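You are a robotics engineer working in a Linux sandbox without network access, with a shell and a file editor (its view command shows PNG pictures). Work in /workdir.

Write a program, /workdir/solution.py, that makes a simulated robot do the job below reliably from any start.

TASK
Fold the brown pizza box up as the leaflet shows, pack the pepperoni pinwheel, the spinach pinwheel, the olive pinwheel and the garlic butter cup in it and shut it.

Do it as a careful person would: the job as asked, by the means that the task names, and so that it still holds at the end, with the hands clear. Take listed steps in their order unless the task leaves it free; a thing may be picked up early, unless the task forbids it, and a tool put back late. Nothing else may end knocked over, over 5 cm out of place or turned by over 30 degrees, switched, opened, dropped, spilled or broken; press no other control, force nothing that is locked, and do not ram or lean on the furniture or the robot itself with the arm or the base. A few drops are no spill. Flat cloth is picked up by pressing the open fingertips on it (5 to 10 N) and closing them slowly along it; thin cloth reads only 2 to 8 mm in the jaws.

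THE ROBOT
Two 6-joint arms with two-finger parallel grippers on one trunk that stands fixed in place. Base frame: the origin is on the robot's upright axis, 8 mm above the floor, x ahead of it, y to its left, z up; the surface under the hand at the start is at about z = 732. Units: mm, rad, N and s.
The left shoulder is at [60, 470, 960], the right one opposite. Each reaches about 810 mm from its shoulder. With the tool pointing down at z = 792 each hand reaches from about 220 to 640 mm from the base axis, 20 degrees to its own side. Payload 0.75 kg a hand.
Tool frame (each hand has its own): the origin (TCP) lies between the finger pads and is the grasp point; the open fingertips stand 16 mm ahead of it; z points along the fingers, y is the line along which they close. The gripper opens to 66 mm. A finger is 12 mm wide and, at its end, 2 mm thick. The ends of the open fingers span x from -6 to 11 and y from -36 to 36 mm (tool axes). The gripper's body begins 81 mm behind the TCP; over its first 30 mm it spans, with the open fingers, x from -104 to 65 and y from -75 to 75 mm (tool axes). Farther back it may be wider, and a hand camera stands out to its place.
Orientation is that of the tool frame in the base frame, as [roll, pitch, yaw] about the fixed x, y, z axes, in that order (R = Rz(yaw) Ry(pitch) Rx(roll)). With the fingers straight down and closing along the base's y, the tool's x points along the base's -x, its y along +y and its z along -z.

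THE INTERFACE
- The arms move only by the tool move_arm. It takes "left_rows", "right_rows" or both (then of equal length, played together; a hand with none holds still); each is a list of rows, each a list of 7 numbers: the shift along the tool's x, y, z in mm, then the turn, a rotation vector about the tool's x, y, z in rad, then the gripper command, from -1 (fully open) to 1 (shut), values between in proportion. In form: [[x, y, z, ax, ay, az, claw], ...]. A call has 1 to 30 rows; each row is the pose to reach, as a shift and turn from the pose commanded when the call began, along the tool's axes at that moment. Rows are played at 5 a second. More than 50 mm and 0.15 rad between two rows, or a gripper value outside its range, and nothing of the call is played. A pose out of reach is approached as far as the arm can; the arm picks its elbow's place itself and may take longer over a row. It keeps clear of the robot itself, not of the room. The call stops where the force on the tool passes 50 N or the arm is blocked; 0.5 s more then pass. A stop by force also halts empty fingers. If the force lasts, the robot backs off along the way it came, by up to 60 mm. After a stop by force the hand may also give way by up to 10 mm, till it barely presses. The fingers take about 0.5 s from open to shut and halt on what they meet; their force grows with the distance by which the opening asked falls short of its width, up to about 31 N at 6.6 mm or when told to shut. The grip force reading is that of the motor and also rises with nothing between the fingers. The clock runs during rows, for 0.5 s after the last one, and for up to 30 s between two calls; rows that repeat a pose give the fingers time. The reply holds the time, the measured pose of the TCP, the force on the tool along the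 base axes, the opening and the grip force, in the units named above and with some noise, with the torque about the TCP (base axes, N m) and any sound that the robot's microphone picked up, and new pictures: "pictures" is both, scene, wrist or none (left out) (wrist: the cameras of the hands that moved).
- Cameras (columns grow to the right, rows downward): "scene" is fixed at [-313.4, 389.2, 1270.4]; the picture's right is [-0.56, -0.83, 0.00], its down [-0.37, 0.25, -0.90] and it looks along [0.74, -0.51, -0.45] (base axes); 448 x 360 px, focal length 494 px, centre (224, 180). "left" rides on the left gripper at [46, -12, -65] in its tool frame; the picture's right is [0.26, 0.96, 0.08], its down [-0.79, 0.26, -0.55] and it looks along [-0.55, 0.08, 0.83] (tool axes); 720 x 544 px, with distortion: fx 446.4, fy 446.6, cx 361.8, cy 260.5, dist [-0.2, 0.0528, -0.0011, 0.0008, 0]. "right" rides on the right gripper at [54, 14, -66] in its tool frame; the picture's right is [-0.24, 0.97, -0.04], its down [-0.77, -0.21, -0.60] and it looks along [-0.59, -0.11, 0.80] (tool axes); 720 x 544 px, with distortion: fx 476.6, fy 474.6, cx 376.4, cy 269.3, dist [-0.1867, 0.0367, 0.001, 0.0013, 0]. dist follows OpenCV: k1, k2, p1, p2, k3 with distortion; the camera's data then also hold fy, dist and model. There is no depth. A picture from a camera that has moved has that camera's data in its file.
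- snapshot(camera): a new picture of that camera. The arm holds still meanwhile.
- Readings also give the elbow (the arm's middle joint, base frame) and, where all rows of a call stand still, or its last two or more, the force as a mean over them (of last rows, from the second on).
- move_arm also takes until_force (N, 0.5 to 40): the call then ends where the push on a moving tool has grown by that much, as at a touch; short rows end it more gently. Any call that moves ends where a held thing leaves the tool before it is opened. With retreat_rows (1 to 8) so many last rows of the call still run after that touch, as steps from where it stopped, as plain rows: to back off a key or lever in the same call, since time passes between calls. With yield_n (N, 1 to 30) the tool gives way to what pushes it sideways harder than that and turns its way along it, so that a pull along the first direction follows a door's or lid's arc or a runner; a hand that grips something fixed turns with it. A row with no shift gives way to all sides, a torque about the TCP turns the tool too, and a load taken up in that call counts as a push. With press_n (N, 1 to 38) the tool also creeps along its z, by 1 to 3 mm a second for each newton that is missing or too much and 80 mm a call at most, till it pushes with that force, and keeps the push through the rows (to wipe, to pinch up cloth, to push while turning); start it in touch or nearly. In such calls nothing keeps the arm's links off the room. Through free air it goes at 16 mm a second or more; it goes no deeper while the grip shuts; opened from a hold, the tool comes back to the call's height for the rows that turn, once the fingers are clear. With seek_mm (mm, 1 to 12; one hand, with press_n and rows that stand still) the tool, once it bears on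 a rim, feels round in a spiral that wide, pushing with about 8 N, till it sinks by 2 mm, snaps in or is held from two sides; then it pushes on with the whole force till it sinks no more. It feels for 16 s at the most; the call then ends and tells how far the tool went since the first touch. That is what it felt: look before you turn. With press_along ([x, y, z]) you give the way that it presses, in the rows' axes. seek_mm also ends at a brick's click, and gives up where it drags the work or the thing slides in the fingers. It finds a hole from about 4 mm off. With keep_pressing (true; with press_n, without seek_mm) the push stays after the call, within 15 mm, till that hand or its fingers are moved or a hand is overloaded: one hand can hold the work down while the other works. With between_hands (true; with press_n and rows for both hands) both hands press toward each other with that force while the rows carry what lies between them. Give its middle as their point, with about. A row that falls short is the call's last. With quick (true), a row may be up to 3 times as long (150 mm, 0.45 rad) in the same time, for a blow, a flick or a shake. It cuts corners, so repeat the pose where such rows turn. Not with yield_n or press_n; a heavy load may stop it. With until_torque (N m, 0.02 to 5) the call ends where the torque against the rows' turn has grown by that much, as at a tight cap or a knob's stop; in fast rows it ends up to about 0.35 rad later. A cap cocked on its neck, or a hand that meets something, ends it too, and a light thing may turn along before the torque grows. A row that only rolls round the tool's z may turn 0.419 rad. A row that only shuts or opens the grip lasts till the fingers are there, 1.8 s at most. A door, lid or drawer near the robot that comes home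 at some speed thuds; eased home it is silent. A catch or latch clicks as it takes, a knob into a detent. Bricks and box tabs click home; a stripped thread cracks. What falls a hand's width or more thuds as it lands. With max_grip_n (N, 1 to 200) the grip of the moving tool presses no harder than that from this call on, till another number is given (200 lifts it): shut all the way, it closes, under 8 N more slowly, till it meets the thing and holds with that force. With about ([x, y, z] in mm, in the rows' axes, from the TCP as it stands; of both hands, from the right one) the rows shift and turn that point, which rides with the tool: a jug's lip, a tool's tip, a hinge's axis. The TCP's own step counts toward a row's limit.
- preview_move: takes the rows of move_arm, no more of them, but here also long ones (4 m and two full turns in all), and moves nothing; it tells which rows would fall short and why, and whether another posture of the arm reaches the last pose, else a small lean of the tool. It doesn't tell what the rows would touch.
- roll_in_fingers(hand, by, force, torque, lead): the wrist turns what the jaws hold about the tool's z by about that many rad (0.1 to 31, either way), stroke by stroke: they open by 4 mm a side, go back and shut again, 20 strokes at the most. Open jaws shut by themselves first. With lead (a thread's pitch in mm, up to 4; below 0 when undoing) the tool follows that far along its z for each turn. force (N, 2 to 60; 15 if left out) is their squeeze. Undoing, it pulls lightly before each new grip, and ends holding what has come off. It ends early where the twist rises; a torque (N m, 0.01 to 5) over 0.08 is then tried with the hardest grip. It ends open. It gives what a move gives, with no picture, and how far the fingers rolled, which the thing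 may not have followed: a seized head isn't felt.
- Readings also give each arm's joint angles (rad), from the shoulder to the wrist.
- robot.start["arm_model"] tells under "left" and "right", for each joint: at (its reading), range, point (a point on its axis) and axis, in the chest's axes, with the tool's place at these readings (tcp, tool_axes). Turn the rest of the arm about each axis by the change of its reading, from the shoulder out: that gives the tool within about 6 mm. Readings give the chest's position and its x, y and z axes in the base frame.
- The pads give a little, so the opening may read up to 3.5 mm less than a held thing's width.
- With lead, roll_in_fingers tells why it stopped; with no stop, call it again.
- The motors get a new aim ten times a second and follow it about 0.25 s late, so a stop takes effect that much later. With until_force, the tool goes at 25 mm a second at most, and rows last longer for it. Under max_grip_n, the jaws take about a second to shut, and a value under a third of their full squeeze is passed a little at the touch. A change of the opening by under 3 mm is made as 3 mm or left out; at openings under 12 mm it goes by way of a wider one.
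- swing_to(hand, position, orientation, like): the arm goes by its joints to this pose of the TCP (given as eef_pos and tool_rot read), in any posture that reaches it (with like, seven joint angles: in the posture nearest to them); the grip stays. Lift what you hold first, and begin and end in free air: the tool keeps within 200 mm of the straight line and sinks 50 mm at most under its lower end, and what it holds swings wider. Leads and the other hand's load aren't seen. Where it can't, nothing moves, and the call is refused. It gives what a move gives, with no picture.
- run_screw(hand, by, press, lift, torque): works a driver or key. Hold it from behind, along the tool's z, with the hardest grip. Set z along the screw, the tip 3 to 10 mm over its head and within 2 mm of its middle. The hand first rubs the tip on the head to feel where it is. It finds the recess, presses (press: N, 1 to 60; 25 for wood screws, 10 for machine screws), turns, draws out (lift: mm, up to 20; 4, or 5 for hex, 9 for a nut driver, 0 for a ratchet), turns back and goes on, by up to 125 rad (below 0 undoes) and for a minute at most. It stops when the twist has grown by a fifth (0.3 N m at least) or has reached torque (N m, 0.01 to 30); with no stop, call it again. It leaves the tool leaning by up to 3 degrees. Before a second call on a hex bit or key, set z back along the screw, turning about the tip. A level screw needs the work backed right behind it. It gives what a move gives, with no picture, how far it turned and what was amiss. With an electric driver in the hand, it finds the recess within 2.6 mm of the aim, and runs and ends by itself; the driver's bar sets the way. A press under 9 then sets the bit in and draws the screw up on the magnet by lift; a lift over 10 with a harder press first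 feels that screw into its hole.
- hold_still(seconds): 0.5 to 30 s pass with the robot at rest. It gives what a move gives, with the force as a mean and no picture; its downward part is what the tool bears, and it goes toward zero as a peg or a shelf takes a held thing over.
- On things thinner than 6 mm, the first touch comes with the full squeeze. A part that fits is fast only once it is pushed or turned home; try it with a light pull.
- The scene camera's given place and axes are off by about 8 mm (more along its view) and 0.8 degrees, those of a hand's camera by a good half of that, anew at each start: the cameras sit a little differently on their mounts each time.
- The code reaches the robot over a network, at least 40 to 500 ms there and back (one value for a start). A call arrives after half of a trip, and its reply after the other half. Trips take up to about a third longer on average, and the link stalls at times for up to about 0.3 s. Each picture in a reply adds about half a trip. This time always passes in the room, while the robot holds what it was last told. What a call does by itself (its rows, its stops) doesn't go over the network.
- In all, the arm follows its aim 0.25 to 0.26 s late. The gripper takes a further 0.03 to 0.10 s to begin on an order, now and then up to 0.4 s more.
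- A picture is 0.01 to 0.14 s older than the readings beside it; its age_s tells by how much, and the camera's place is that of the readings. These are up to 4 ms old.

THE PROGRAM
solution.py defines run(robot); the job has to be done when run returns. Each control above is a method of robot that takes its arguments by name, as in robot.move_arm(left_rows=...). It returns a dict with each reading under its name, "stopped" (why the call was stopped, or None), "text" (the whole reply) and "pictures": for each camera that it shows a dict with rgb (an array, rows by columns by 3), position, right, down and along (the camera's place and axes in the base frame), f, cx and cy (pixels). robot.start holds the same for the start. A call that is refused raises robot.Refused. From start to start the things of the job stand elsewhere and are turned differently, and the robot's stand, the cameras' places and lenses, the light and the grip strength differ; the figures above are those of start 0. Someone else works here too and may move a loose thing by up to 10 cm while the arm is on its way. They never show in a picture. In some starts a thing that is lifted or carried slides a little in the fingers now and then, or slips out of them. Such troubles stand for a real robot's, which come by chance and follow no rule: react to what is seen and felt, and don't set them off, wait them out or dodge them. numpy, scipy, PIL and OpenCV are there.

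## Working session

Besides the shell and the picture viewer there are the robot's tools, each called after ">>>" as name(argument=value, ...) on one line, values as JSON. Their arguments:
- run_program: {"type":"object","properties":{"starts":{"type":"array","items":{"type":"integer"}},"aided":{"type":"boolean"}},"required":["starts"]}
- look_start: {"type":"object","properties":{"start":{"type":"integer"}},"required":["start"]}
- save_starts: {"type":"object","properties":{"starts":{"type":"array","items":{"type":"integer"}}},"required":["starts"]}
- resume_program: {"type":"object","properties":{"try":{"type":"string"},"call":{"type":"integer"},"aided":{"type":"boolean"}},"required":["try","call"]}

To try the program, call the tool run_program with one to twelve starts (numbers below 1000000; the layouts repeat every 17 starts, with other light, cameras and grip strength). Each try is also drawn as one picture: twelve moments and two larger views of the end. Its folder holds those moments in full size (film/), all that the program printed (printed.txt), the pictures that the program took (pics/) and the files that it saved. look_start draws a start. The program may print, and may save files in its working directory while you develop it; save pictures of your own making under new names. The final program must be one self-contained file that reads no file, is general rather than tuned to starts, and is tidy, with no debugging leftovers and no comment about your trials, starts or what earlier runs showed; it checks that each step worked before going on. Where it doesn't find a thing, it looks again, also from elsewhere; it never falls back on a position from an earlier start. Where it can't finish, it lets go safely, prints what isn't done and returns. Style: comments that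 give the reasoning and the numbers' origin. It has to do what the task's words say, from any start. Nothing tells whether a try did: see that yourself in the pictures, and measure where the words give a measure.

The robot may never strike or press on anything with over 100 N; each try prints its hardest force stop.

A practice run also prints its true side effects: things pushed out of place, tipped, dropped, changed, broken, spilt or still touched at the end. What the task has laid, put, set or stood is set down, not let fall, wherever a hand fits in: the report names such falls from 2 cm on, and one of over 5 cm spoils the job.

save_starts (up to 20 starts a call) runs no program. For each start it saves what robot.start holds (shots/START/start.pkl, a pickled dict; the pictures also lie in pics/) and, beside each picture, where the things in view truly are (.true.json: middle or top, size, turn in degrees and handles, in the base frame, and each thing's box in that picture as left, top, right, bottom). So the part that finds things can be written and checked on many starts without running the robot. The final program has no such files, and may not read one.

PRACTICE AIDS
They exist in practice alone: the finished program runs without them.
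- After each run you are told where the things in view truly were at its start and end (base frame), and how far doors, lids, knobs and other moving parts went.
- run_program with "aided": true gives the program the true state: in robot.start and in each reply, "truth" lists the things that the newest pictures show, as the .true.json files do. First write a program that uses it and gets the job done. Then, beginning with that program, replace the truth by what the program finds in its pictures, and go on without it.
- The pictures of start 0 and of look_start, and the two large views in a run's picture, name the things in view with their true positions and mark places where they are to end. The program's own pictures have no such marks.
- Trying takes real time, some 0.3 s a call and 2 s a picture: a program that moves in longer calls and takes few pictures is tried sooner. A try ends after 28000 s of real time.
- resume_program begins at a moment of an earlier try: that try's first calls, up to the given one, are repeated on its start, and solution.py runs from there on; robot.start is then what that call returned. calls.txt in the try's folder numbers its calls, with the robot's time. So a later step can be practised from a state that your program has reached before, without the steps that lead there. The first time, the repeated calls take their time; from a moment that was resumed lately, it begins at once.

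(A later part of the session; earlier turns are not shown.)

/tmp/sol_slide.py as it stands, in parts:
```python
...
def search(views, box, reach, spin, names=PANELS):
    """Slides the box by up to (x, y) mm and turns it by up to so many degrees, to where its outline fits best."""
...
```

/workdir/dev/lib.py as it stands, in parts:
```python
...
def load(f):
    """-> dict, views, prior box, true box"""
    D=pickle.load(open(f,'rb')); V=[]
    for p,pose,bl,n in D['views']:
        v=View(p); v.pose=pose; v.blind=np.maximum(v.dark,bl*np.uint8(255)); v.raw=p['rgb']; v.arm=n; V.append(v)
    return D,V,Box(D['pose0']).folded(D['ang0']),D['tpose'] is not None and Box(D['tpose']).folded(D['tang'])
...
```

```bash
cd /workdir
grep -H "TROUBLE\|FAIL\|CRASH" runs/074*/printed.txt | cut -c6-230; ./lg 074_137 'STEP fears' '' 190 | grep -v "bend:1187\|move_box\|slide\|let_go" | head -90
```

```text
074_start123/printed.txt:[200 503s] L FAIL hold:1043<raise_side:1217 | 428 20 745 yaw -10  fS=85 fFE=-6 fBE=-6
074_start123/printed.txt:[267 684s] L FAIL hold:1043<fold_ears:1241 | 398 58 745 yaw -2  fS=84 fFE=-6 fBE=-6 nS=87 nFE=-12 nBE=-12
074_start137/printed.txt:[185 512s] L FAIL hold:1043<raise_side:1217 | 366 109 752 yaw 3  
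074_start137/printed.txt:[287 775s] L FAIL hold:1043<fold_ears:1241 | 400 60 752 yaw -3  fS=84 nS=85 nFE=-7 nBE=-6
074_start137/printed.txt:TROUBLE 439 the tabs do not click into their slots [('attempt', 1678), ('finish_front', 1333), ('lock_tabs', 1328)]
074_start137/printed.txt:TROUBLE 467 stopped in row 24 (right hand): the force on the tool passed its limit at 50 N (the readings are from after the stop); the commanded pose is now the measured one [('attempt', 1678), ('fini
074_start137/printed.txt:CRASH Traceback (most recent call last):
074_start141/printed.txt:[208 501s] L FAIL hold:1043<raise_side:1217 | 425 17 751 yaw -12  fS=83
074_start141/printed.txt:[262 633s] L FAIL hold:1043<fold_ears:1241 | 404 56 751 yaw -4  fS=83 nS=86 nFE=-11 nBE=-11
074_start143/printed.txt:[182 468s] L FAIL hold:1043<raise_side:1217 | 366 107 744 yaw 3  
074_start143/printed.txt:[237 610s] L FAIL hold:1043<raise_side:1217 | 455 20 744 yaw -12  fS=84 fFE=-5 fBE=-5
074_start143/printed.txt:[253 667s] L FAIL raise_panel:1212<raise_side:1218 | 456 21 743 yaw -12  fS=84 fFE=-5 fBE=-5 nS=22
074_start143/printed.txt:[275 705s] L FAIL raise_panel:1212<raise_side:1218 | 456 21 743 yaw -12  fS=84 fFE=-5 fBE=-5 nS=86 nFE=-9 nBE=-9
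074_start143/printed.txt:[298 773s] L FAIL hold:1043<fold_ears:1241 | 399 60 744 yaw -3  fS=84 fFE=-5 fBE=-5 nS=86 nFE=-9 nBE=-9
074_start143/printed.txt:[393 996s] L FAIL hold:1043<raise_front:1250 | 398 -9 744 yaw 0  fS=77 fFE=80 fBE=93 nS=79 nFE=80 nBE=95
074_start147/printed.txt:[414 1091s] L FAIL fold_ear:1234<fold_ears:1243 | 390 -52 732 yaw 1  fS=79 fFE=80 fBE=92 nS=79 nFE=81 nBE=96
074_start147/printed.txt:[537 1494s] L FAIL raise_panel:1212<fold_wing:1388 | 371 128 732 yaw -3  front=90 top=92 inner?87 flap=1 fS=90 fFE?90 fBE=91 fW=21 nS=90 nFE?90 nBE=96
074_start147/printed.txt:[654 1798s] L FAIL raise_panel:1212<fold_flap:1393 | 390 182 732 yaw -0  front=90 top=92 inner?87 flap=25 fS=90 fFE?90 fBE=91 fW=90 nS=90 nFE?90 nBE=96 nW=86
074_start149/printed.txt:[188 450s] L FAIL hold:1043<raise_side:1217 | 358 105 741 yaw 4  
074_start149/printed.txt:[244 586s] L FAIL hold:1043<raise_side:1217 | 415 23 741 yaw -10  fS=86 fFE=-10 fBE=-10
074_start149/printed.txt:[342 841s] L FAIL hold:1043<fold_ears:1241 | 401 61 741 yaw -3  fS=86 fFE=-10 fBE=-10 nS=86 nFE=-10 nBE=-10
074_start150/printed.txt:[340 893s] L FAIL hold:1043<fold_ears:1241 | 400 60 746 yaw -4  fS=74 fFE=-1 nS=84 nFE=-5 nBE=-5
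074_start151/printed.txt:[177 475s] L FAIL hold:1043<raise_side:1217 | 363 105 735 yaw 4  
STEP fears call 269
[284 765s] P hold:1041 l[-64 267 160] d[-0.8 1.7 -0.7] F[-5 3 -2] g65.7/0.1
[286 775s] P hold:1042 r[-0 -29 77] d[-0.3 1.1 3.2] F[2 1 3] g65.7/0.0 | 400 60 752 yaw -3
[287 775s] L FAIL hold:1043<fold_ears:1241
[291] L look:993 n508 0.93 e[1 -1.1 -0.3]
[294 804s] P hold:1044 r[-2 -30 4] d[-1.8 0.1 -0.1] F[-1 -2 15] g65.7/0.0 | 400 60 751 yaw -3
[296 814s] P bend:1183 l[41 65 16] d[1 -0.2 1.6] F[-6 6 2] g31.5/0.0 | fS=81 fFE=136
[304 825s] P bend:1191 l[37 123 73] d[-0.3 0.4 -0.4] F[-0 0 -4] g31.7/0.1 | fS=78 fFE=81
[305] L fold_ear:1234 n48 1.00 e[0.3 -0.5 -0.2] fFE:81/81
[307 834s] P bend:1183 l[-39 66 13] d[-1.3 -0.7 -0] F[-5 6 2] g31.5/0.1 | nS=83 nFE=137
[315 845s] P bend:1191 l[-36 123 73] d[-0.3 0.9 -0.6] F[-1 0 -4] g31.7/0.1 | nS=80 nFE=80
[316] L fold_ear:1234 n47 0.97 e[1.5 -0.7 0] nFE:81/80
[318 847s] DONE fears
STEP bears call 318
[333 894s] P hold:1041 r[-43 -281 161] d[0.6 -1.7 0.2] F[-5 -3 -1] g65.7/0.0
[334 898s] P hold:1042 l[-1 33 74] d[-0.8 0 0.7] F[-5 6 2] g65.7/0.1
[335] L hold:1043 n282 0.97 e[0.6 -1.1 -0.2]
[336 902s] P hold:1044 l[-3 35 0] d[-2.8 2.1 -3.8] F[-8 10 19] g65.5/0.1 | 391 -52 751 yaw 1
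[339 917s] P bend:1183 r[58 -53 17] d[1.2 0.2 2.6] F[-6 -6 2] g31.7/0.1 | fS=79 fBE=157
[347 928s] P bend:1191 r[36 -115 74] d[1.5 -1.5 0.9] F[-0 -1 -5] g31.7/0.1 | fS=77 fBE=93
[348] L fold_ear:1234 n54 0.90 e[0.9 0.9 -0.1] fBE:96/93
[350 938s] P bend:1183 r[-58 -52 17] d[-0.3 0.5 1.2] F[-4 -6 2] g31.7/0.1 | nS=79 nBE=159
[358 949s] P bend:1191 r[-34 -112 73] d[0.2 0.6 -0.1] F[0 -1 -5] g31.7/0.0 | nBE=95
[359] L fold_ear:1234 n65 0.88 e[1.4 1.1 -0.5] nBE:93/95
[361 951s] DONE bears
STEP front call 361
[375 995s] P hold:1041 l[-46 341 161] d[-0.9 1.3 -0.1] F[-5 2 -3] g65.7/0.0
[377 1004s] P hold:1042 r[-1 -18 76] d[-1.4 0.7 2.5] F[1 0 2] g65.7/0.2 | 398 -11 752 yaw 1
[378] L hold:1043 n56 0.78 e[1.3 1.9 -0.5]
[379 1008s] P hold:1044 r[-1 -20 4] d[-1.4 -0.6 -0.4] F[-2 -3 24] g65.3/0.1 | 398 -11 751 yaw 1
[380 1013s] P prise_up:1125 l[-1 169 75] d[-0.9 -0.3 1.3] F[1 -2 2] g65.7/0.0
[381] L prise_up:1126 n50 0.98 e[-1.1 0.2 -0.1]
[382 1017s] P walk_under:1147 l[11 180 1] d[-1.6 1.9 -3.1] F[-0 -0 10] g65.5/0.1
[383 1022s] P walk_under:1150 l[9 171 4] d[-4.2 -0.3 -3.6] F[-2 14 -5] g65.9/1.8 r[1 -18 4] d[-1.3 -0.5 -0.5] F[-1 -15 25] g65.3/0.0 | front=2
[384 1028s] P walk_under:1151 l[-1 170 10] d[-3.2 0.6 -1.8] F[4 10 -3] g65.9/1.3 | top=3 inner=3
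[385 1033s] P walk_under:1158 l[-1 160 46] d[-2.9 -3.8 3] F[-4 9 -0] g65.9/1.4 r[1 -18 4] d[-1.2 -0.5 -0.6] F[-2 -8 27] g65.3/0.0 | front=10 top=14 inner=13
[386 1040s] P raise_front:1256 l[-0 72 60] d[-0.2 -0.1 -0.4] F[-4 8 -0] g65.9/0.4 | front=88 top=3 inner=1 fS=76 fFE=89 nS=77 nFE=89
[388 1051s] P raise_front:1258 l[0 210 100] d[0.1 -1 0.1] F[6 -2 -3] g65.7/0.1 | front=50 fFE=81 nFE=80
[389] L raise_front:1259 n114 0.80 e[2.1 3.4 -0.1] front:52/50
[391 1053s] DONE front | 398 -12 751 yaw 1
STEP roll call 391
[393 1062s] P right_sides:1266 l[78 74 106] d[-0.8 -0.5 2.2] F[2 -2 3] g65.7/0.1 | 398 -11 751 yaw 1
[394 1065s] P bend:1183 l[61 75 31] d[3.3 0.5 -1.2] F[17 -14 -6] g65.9/1.3 | 398 -11 752 yaw 1 front=37 fS=89 fFE=84
[396 1069s] P bend:1191 l[90 74 75] d[0 0.3 1.4] F[-1 1 -4] g65.7/0.0 | front=39 fS=84 fFE=81
[397 1072s] P right_sides:1266 l[-80 74 105] d[-1.1 -0.4 1.1] F[6 -7 -2] g65.7/0.1
[398 1075s] P bend:1183 l[-65 74 32] d[-7.1 0 -0.5] F[-14 11 4] g65.9/0.9 | front=12 nS=90 nFE=78
[400 1078s] P bend:1191 l[-91 74 74] d[-0.8 0 0.8] F[-0 0 -3] g65.7/0.0 | front=16 nS=85 nFE=78
[402 1090s] P roll_over:1287 l[29 121 81] d[-1.4 1.3 0.5] F[-7 6 0] g46.6/0.1
[403 1092s] P roll_over:1295 l[26 93 76] d[-3.9 -3.1 -0.5] F[-7 7 -0] g43.7/0.0
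[404 1095s] P roll_over:1295 l[25 90 61] d[-5.2 -2 -4.1] F[-7 6 2] g43.7/0.1
[405 1096s] P roll_over:1295 l[24 90 48] d[-5.6 -1.2 -7.7] F[-4 3 2] g43.7/0.0
[406 1101s] P roll_over:1295 l[25 91 36] d[-5.3 1.5 -10.4] F[-2 2 2] g43.7/0.1 | 397 -10 751 yaw 1
[407 1103s] P roll_over:1295 l[28 92 27] d[-2.5 8.4 -13.1] F[-6 7 1] g40.7/0.1
[408 1105s] P roll_over:1295 l[30 94 16] d[0.1 11.4 -11.7] F[-6 8 1] g40.7/0.1
[409 1107s] P roll_over:1296 r[0 -89 71] d[1.8 1.2 1.7] F[6 5 -4] g65.7/0.0
[410 1111s] P roll_over:1297 l[27 88 0] d[-2.8 3.4 -4.8] F[-9 12 4] g31.3/0.0
[411 1113s] P roll_over:1298 l[30 91 9] d[0 -2.5 3.3] F[8 -9 -2] g2.1/32.7 | 397 -10 753 yaw 1 tilt 1 back=1 fS=83 fFE=90
[413 1124s] P lock_tabs:1305 r[-71 -38 86] d[-1.2 0.3 2.3] F[0 1 3] g0.0/23.1 | 397 -10 754 yaw 1 tilt 1
[414 1129s] P lock_tabs:1307 r[-76 83 32] d[-6.3 -9.1 -22.1] F[1 2 3] g0.0/22.8 | 397 -10 753 yaw 1 tilt 1 fS=82 fFE=91 nS=83 nFE=70
[415 1131s] P lock_tabs:1312 r[-72 93 86] d[-1.5 1.3 1.9] F[0 -1 -4] g0.0/22.9 | 397 -8 753 yaw 0 tilt 1 fS=83 nS=82 nFE=67
[416 1134s] P lock_tabs:1307 r[-75 90 33] d[-4.8 -7 -20.6] F[-1 -2 4] g0.0/22.9 | fS=82 fFE=92 nS=81 nFE=59
[417 1136s] P lock_tabs:1312 r[-71 98 86] d[-1 0.9 2.3] F[-0 -0 -4] g0.0/22.8 | 397 -7 753 yaw 0 tilt 1 nS=80 nFE=64
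[418 1139s] P lock_tabs:1307 r[-75 96 36] d[-4.9 -5.8 -18] F[-0 -5 8] g0.0/22.7 | front=17 fS=81 nFE=52
[419 1140s] P lock_tabs:1312 r[-71 103 86] d[-1.4 1.1 1.8] F[2 3 -3] g0.0/23.0 | 397 -6 753 yaw 0 tilt 1 fS=82 nS=79 nFE=64
[420 1146s] P lock_tabs:1314 r[-78 98 73] d[-8 -4.1 -11] F[-1 -1 2] g0.0/23.0 l[31 95 10] d[0.9 -1.6 3.6] F[7 -7 -3] g2.5/11.3
[421 1149s] P lock_tabs:1315 l[31 95 10] d[0.9 -1.6 3.6] F[6 -6 -3] g13.4/0.1 | 397 -7 752 yaw 0 fFE=88
[422 1151s] P lock_tabs:1318 l[31 95 10] d[0.9 -1.6 3.6] F[6 -6 0] g2.3/33.4 | fFE=92
[423 1157s] P lock_tabs:1314 r[-82 93 57] d[-11.9 -8.5 -26.8] F[0 2 2] g0.0/23.0 l[31 95 10] d[0.9 -1.5 3.6] F[6 -6 -0] g2.7/11.4
[424 1160s] P lock_tabs:1315 l[31 95 10] d[0.9 -1.5 3.6] F[6 -7 -2] g13.9/0.2 | fFE=88
[425 1162s] P lock_tabs:1318 l[31 95 10] d[0.9 -1.5 3.6] F[6 -6 -0] g2.3/33.2 | fS=83 fFE=92
[426 1168s] P lock_tabs:1314 r[-85 89 43] d[-15.5 -13.1 -41] F[0 1 2] g0.0/23.0 l[31 95 10] d[0.9 -1.5 3.6] F[6 -7 0] g2.7/11.3
[427 1170s] P lock_tabs:1315 l[31 95 10] d[0.9 -1.5 3.6] F[6 -6 -3] g13.9/0.1 | fFE=88
[428 1172s] P lock_tabs:1318 l[31 95 10] d[0.9 -1.5 3.6] F[6 -6 0] g2.3/33.1 | fFE=92
[429 1178s] P lock_tabs:1314 r[-85 89 43] d[-15.5 -13.1 -41.1] F[-0 1 2] g0.0/23.2 l[31 95 10] d[0.9 -1.5 3.6] F[7 -6 0] g2.7/11.6
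[430 1181s] P lock_tabs:1315 l[31 95 10] d[0.9 -1.5 3.6] F[6 -6 -3] g13.9/0.7 | fFE=88
[431 1183s] P lock_tabs:1318 l[31 95 10] d[0.9 -1.5 3.6] F[6 -6 -1] g2.3/32.9 | fFE=92
[432 1184s] P lock_tabs:1319 l[30 92 19] d[-0.3 -0.7 0.6] F[8 -9 -2] g36.1/0.1 r[-83 89 44] d[-13.1 -12.9 -39.8] F[-0 2 0] g0.0/22.9 | fFE=81
[434 1192s] P lock_tabs:1321 r[-70 -27 116] d[1.2 0.7 2] F[4 7 -2] g0.0/23.0
[435 1194s] P lock_tabs:1322 l[30 93 14] d[0.2 -0.6 0.5] F[7 -7 -2] g65.9/0.1
[437 1207s] P lock_tabs:1324 r[1 -19 4] d[1.1 -0.5 -0.2] F[1 -2 17] g63.6/0.0 | 397 -7 751 yaw 0
[438 1210s] P lock_tabs:1325 l[30 94 104] d[-0.5 0.8 0.6] F[-2 0 -4] g65.9/0.0
[439 1214s] P lock_tabs:1326 l[-45 337 162] d[0.2 -1.2 1.1] F[6 -3 -0] g65.9/0.1
TROUBLE 439 the tabs do not click into their slots [('attempt', 1678), ('finish_front', 1333), ('lock_tabs', 1328)]
[450] L attempt:1683 n561 0.91 e[0.5 -1 -0.4] front:96/17 top:76/3 inner:102/1 fBE:96/91 nFE:81/64
[453 1247s] P hold:1041 l[-49 336 162] d[-0.8 1.6 0.5] F[-5 3 -1] g65.9/0.0
[455 1256s] P hold:1042 r[0 -19 75] d[0.1 0.2 1.5] F[2 1 2] g63.8/0.1 | 397 -6 752 yaw 0
[456] L hold:1043 n62 0.85 e[1.3 -0.9 -0.5] front:96/17 top:76/3 inner:102/1 fBE:96/91 nFE:81/64
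[457 1261s] P hold:1044 r[-1 -21 4] d[-1.2 -2 -0.4] F[-7 -8 29] g63.6/0.1 | 397 -6 751 yaw 0
[458 1265s] P right_sides:1266 l[77 73 105] d[-1 -0.5 2] F[3 -2 3] g65.9/0.0
[459 1269s] P bend:1183 l[60 74 33] d[2.8 -0 0.4] F[16 -12 -6] g65.9/1.1 | front=8 fS=91 fFE=80
```

```bash
cd /workdir && for r in 069_123 069_125 069_130 069_135 059_119 059_127 074_123 074_149 074_143 074_150 074_151 074_141 074_147; do echo -n "$r "; awk '/DONE front/,/roll_over/' runs/${r/_/*}/printed.txt | grep "DONE\|bend" | python3 -c "
import sys,re
for l in sys.stdin:
    d=dict(re.findall(r'(\w+)[=?](-?\d+)',l)); F=re.search(r'F\[(.*?)\]',l)
    print('f%s S%s/%s E%s/%s'%tuple(d.get(k) for k in('front','fS','nS','fFE','nFE')),end=' | ')
print()"; done; ./lg 074_137 'TROUBLE 439' '' 170 | grep -v let_go | tail -22 | head -14
```

```text
069_123 f51 S79/78 E82/82 | f50 S92/78 E89/82 | f50 S92/78 E89/82 | f50 S86/78 E84/82 | f50 S86/92 E84/89 | f50 S86/92 E84/89 | f50 S86/87 E84/85 | 
069_125 f50 S77/78 E80/81 | f48 S92/78 E88/81 | f48 S92/78 E88/81 | f48 S86/78 E83/81 | f48 S86/92 E83/88 | f48 S86/92 E83/88 | f48 S86/86 E83/84 | 
069_130 f51 S79/78 E82/81 | f50 S92/78 E89/81 | f50 S92/78 E89/81 | f50 S87/78 E84/81 | f50 S87/92 E84/89 | f50 S87/92 E84/89 | f50 S87/86 E84/84 | 
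069_135 f51 S80/79 E81/80 | f50 S92/79 E89/80 | f50 S92/79 E89/80 | f50 S88/79 E85/80 | f49 S88/92 E85/89 | f49 S88/92 E85/89 | f49 S88/88 E85/85 | 
059_119 f50 S77/78 E80/81 | f49 S92/78 E88/81 | f49 S92/78 E88/81 | f49 S83/78 E81/81 | f49 S83/92 E81/88 | f49 S83/92 E81/88 | f49 S83/85 E81/83 | 
059_127 f51 S77/78 E80/82 | f49 S92/78 E89/82 | f49 S92/78 E89/82 | f49 S84/78 E82/82 | f49 S84/92 E82/89 | f49 S84/92 E82/89 | f49 S84/85 E82/83 | 
074_123 f51 S78/78 E82/82 | f50 S92/78 E89/82 | f50 S92/78 E89/82 | f50 S85/78 E83/82 | f50 S85/92 E83/89 | f50 S85/92 E83/89 | f50 S85/87 E83/85 | 
074_149 f51 S78/79 E82/81 | f50 S92/79 E89/81 | f50 S92/79 E89/81 | f50 S86/79 E84/81 | f50 S86/92 E84/89 | f50 S86/92 E84/89 | f50 S86/87 E84/84 | 
074_143 f51 S77/78 E81/81 | f49 S92/78 E89/81 | f49 S92/78 E89/81 | f49 S85/78 E83/81 | f49 S85/92 E83/88 | f49 S85/92 E83/88 | f49 S85/86 E83/84 | 
074_150 f50 S77/77 E85/80 | f50 S92/77 E89/80 | f50 S92/77 E89/80 | f50 S84/77 E85/80 | f48 S84/92 E85/88 | f48 S84/92 E85/88 | f48 S84/85 E85/83 | 
074_151 f50 S77/78 E81/81 | f50 S92/78 E88/81 | f50 S92/78 E88/81 | f50 S85/78 E83/81 | f49 S85/92 E83/89 | f49 S85/92 E83/89 | f49 S85/86 E83/84 | 
074_141 f50 S77/78 E82/81 | f49 S92/78 E88/81 | f49 S92/78 E88/81 | f49 S83/78 E82/81 | f49 S83/92 E82/88 | f49 S83/92 E82/88 | f49 S83/86 E82/84 | 
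074_147 f50 S79/79 E81/81 | f49 S92/79 E88/81 | f49 S92/79 E88/81 | f49 S87/79 E84/81 | f49 S87/92 E84/88 | f49 S87/92 E84/88 | f49 S87/87 E84/85 | 
 # 495 ['stopped in row 23 (right hand): the force on the tool passed its limit at 50 N (the readings are from after the stop); the commanded pose is now the measured one
[495 1375s] P roll_over:1287 l[49 164 39] d[19.5 88.9 -25.3] F[3 -2 -1] g65.9/0.1 | 403 -36 751 yaw -5 top=1 inner=-1
CRASH Traceback (most recent call last):
 File "solution.py", line 1794, in run
 if st in S: j.attempt(*S[st][1:])
 ~~~~~~~~~^^^^^^^^^^^^
 File "solution.py", line 1684, in attempt
 return action()
 File "solution.py", line 1332, in finish_front
 self.roll_over()
 ~~~~~~~~~~~~~~^^
 File "solution.py", line 1287, in roll_over
 self.play(way, max_grip_n=FULL_GRIP)
 ~~~~~~~~~^^^^^^^^^^^^^^^^^^^^^^^^^^^
```

```bash
cd /workdir && cat > dev/t_leaf.py <<'EOF'
import glob,pickle,sys,numpy as np
for d in sorted(glob.glob('/workdir/runs/'+sys.argv[1])):
    last=None; print(d[-12:],end=' ')
    for f in sorted(glob.glob(d+'/w*.pkl')):
        D=pickle.load(open(f,'rb')); L=[t for k,t in D['T'].items() if 'leaf' in k]
        if L:
            c=(*np.round(L[0]['centre'][:2]).astype(int).tolist(),round(L[0]['yaw']))
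            if last is None or np.abs(np.subtract(c,last)).max()>1: print(f[-12:-8].strip('w_'),c,end=' '); last=c
    print()
EOF
python3 dev/t_leaf.py '074*'; python3 dev/t_leaf.py '069*130'; grep "^STEP" runs/074_start147/printed.txt | tr '\n' ' '; ./lg 074_147 'STEP centre' 'STEP pack' 200 | grep -o "^\[[0-9]* .*slide:[0-9]*\|| [0-9]* -\?[0-9]* [0-9]* yaw -\?[0-9]*" | tr '\n' ' ' | sed 's/ [0-9]*s\] P slide:[0-9]*//g; s/ 73[0-9] yaw//g' | cut -c1-2500
```

```text
074_start123 031 (705, -113, -81) 
074_start137 074 (711, -353, -92) 
074_start141 058 (764, -147, -88) 
074_start143 0092 (762, -312, -92) 
074_start147 031 (611, -264, -87) 0224 (615, -264, -88) 0314 (617, -264, -89) 0385 (619, -264, -89) 0403 (632, -264, -91) 0625 (634, -264, -91) 
074_start149 031 (706, -319, -101) 
074_start150 031 (677, -409, -87) 
074_start151 0089 (734, -409, -107) 
069_start130 031 (611, -264, -87) 0195 (613, -264, -88) 0244 (620, -263, -89) 0303 (625, -263, -89) 0322 (636, -263, -90) 
STEP begin call 0 STEP clear call 31 STEP centre call 86 STEP fside call 158 STEP nside call 211 STEP fears call 288 STEP bears call 373 STEP front call 419 STEP roll call 449 STEP back call 485 STEP fwing call 522 STEP nwing call 561 STEP flap call 627 STEP open call 677 STEP pack call 712 STEP shut call 777 | 292 -163 1 [92 [93 | 320 -52 2 [95 [106 [107 | 350 60 3 [109 | 350 61 3 | 350 60 3 [120 | 350 61 3 [121 | 363 100 3 [123 | 362 100 4 | 365 99 4 | 366 99 3 | 365 99 3 | 361 98 5 | 357 97 5 | 356 96 6 | 352 98 7 | 350 99 7 [216 [218 | 402 34 -6 [220 [231 [232 | 411 26 -8 [234 | 410 26 -8 [245 | 411 26 -8 [246 | 419 23 -10 [248 | 418 23 -10 | 419 23 -10 | 420 23 -11 [293 [294 | 414 55 -7 [296 [307 [308 | 412 58 -6 [310 [321 [322 | 411 59 -5 [324 | 411 59 -6 [335 [336 | 406 60 -4 [338 [379 [380 |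 390 -52 1 [381 | 390 -51 1 | 390 -52 1 [424 [425 | 399 -7 0 [426 | 399 -6 0 | 399 -8 0 | 400 -8 0 | 399 -8 0 | 398 -7 1 | 398 -7 0 | 399 -7 0 | 398 -6 0 | 398 -4 1 | 397 -8 1 | 398 -7 0 | 398 -7 1 | 397 -7 1 [490 [492 | 368 130 -2 [493 | 368 129 -2 | 369 129 -2 | 370 129 -3 | 371 128 -3 | 374 126 -4 [567 [568 | 387 175 9 [569 | 387 175 9 | 388 175 9 | 388 174 9 | 387 174 9 | 386 174 10 | 385 172 10 | 383 171 11 | 383 171 12 | 382 171 12 | 381 170 13 | 381 171 13 | 381 170 13 | 380 171 13 [633 [634 | 391 180 -1 [635 | 390 180 -0 | 390 182 -0 [683 [685 | 388 70 -1 [686 | 388 71 -1 | 388 70 -1 | 389 71 -1 | 388 71 -1 
```

```bash
cd /workdir && wc -l src/*.py
```

```text
   93 src/10_geom.py
  284 src/20_arm.py
  150 src/30_cam.py
  114 src/40_box.py
  168 src/50_see.py
   72 src/60_food.py
  130 src/70_job.py
  435 src/75_fold.py
  187 src/80_pack.py
   64 src/90_run.py
 1697 total
```

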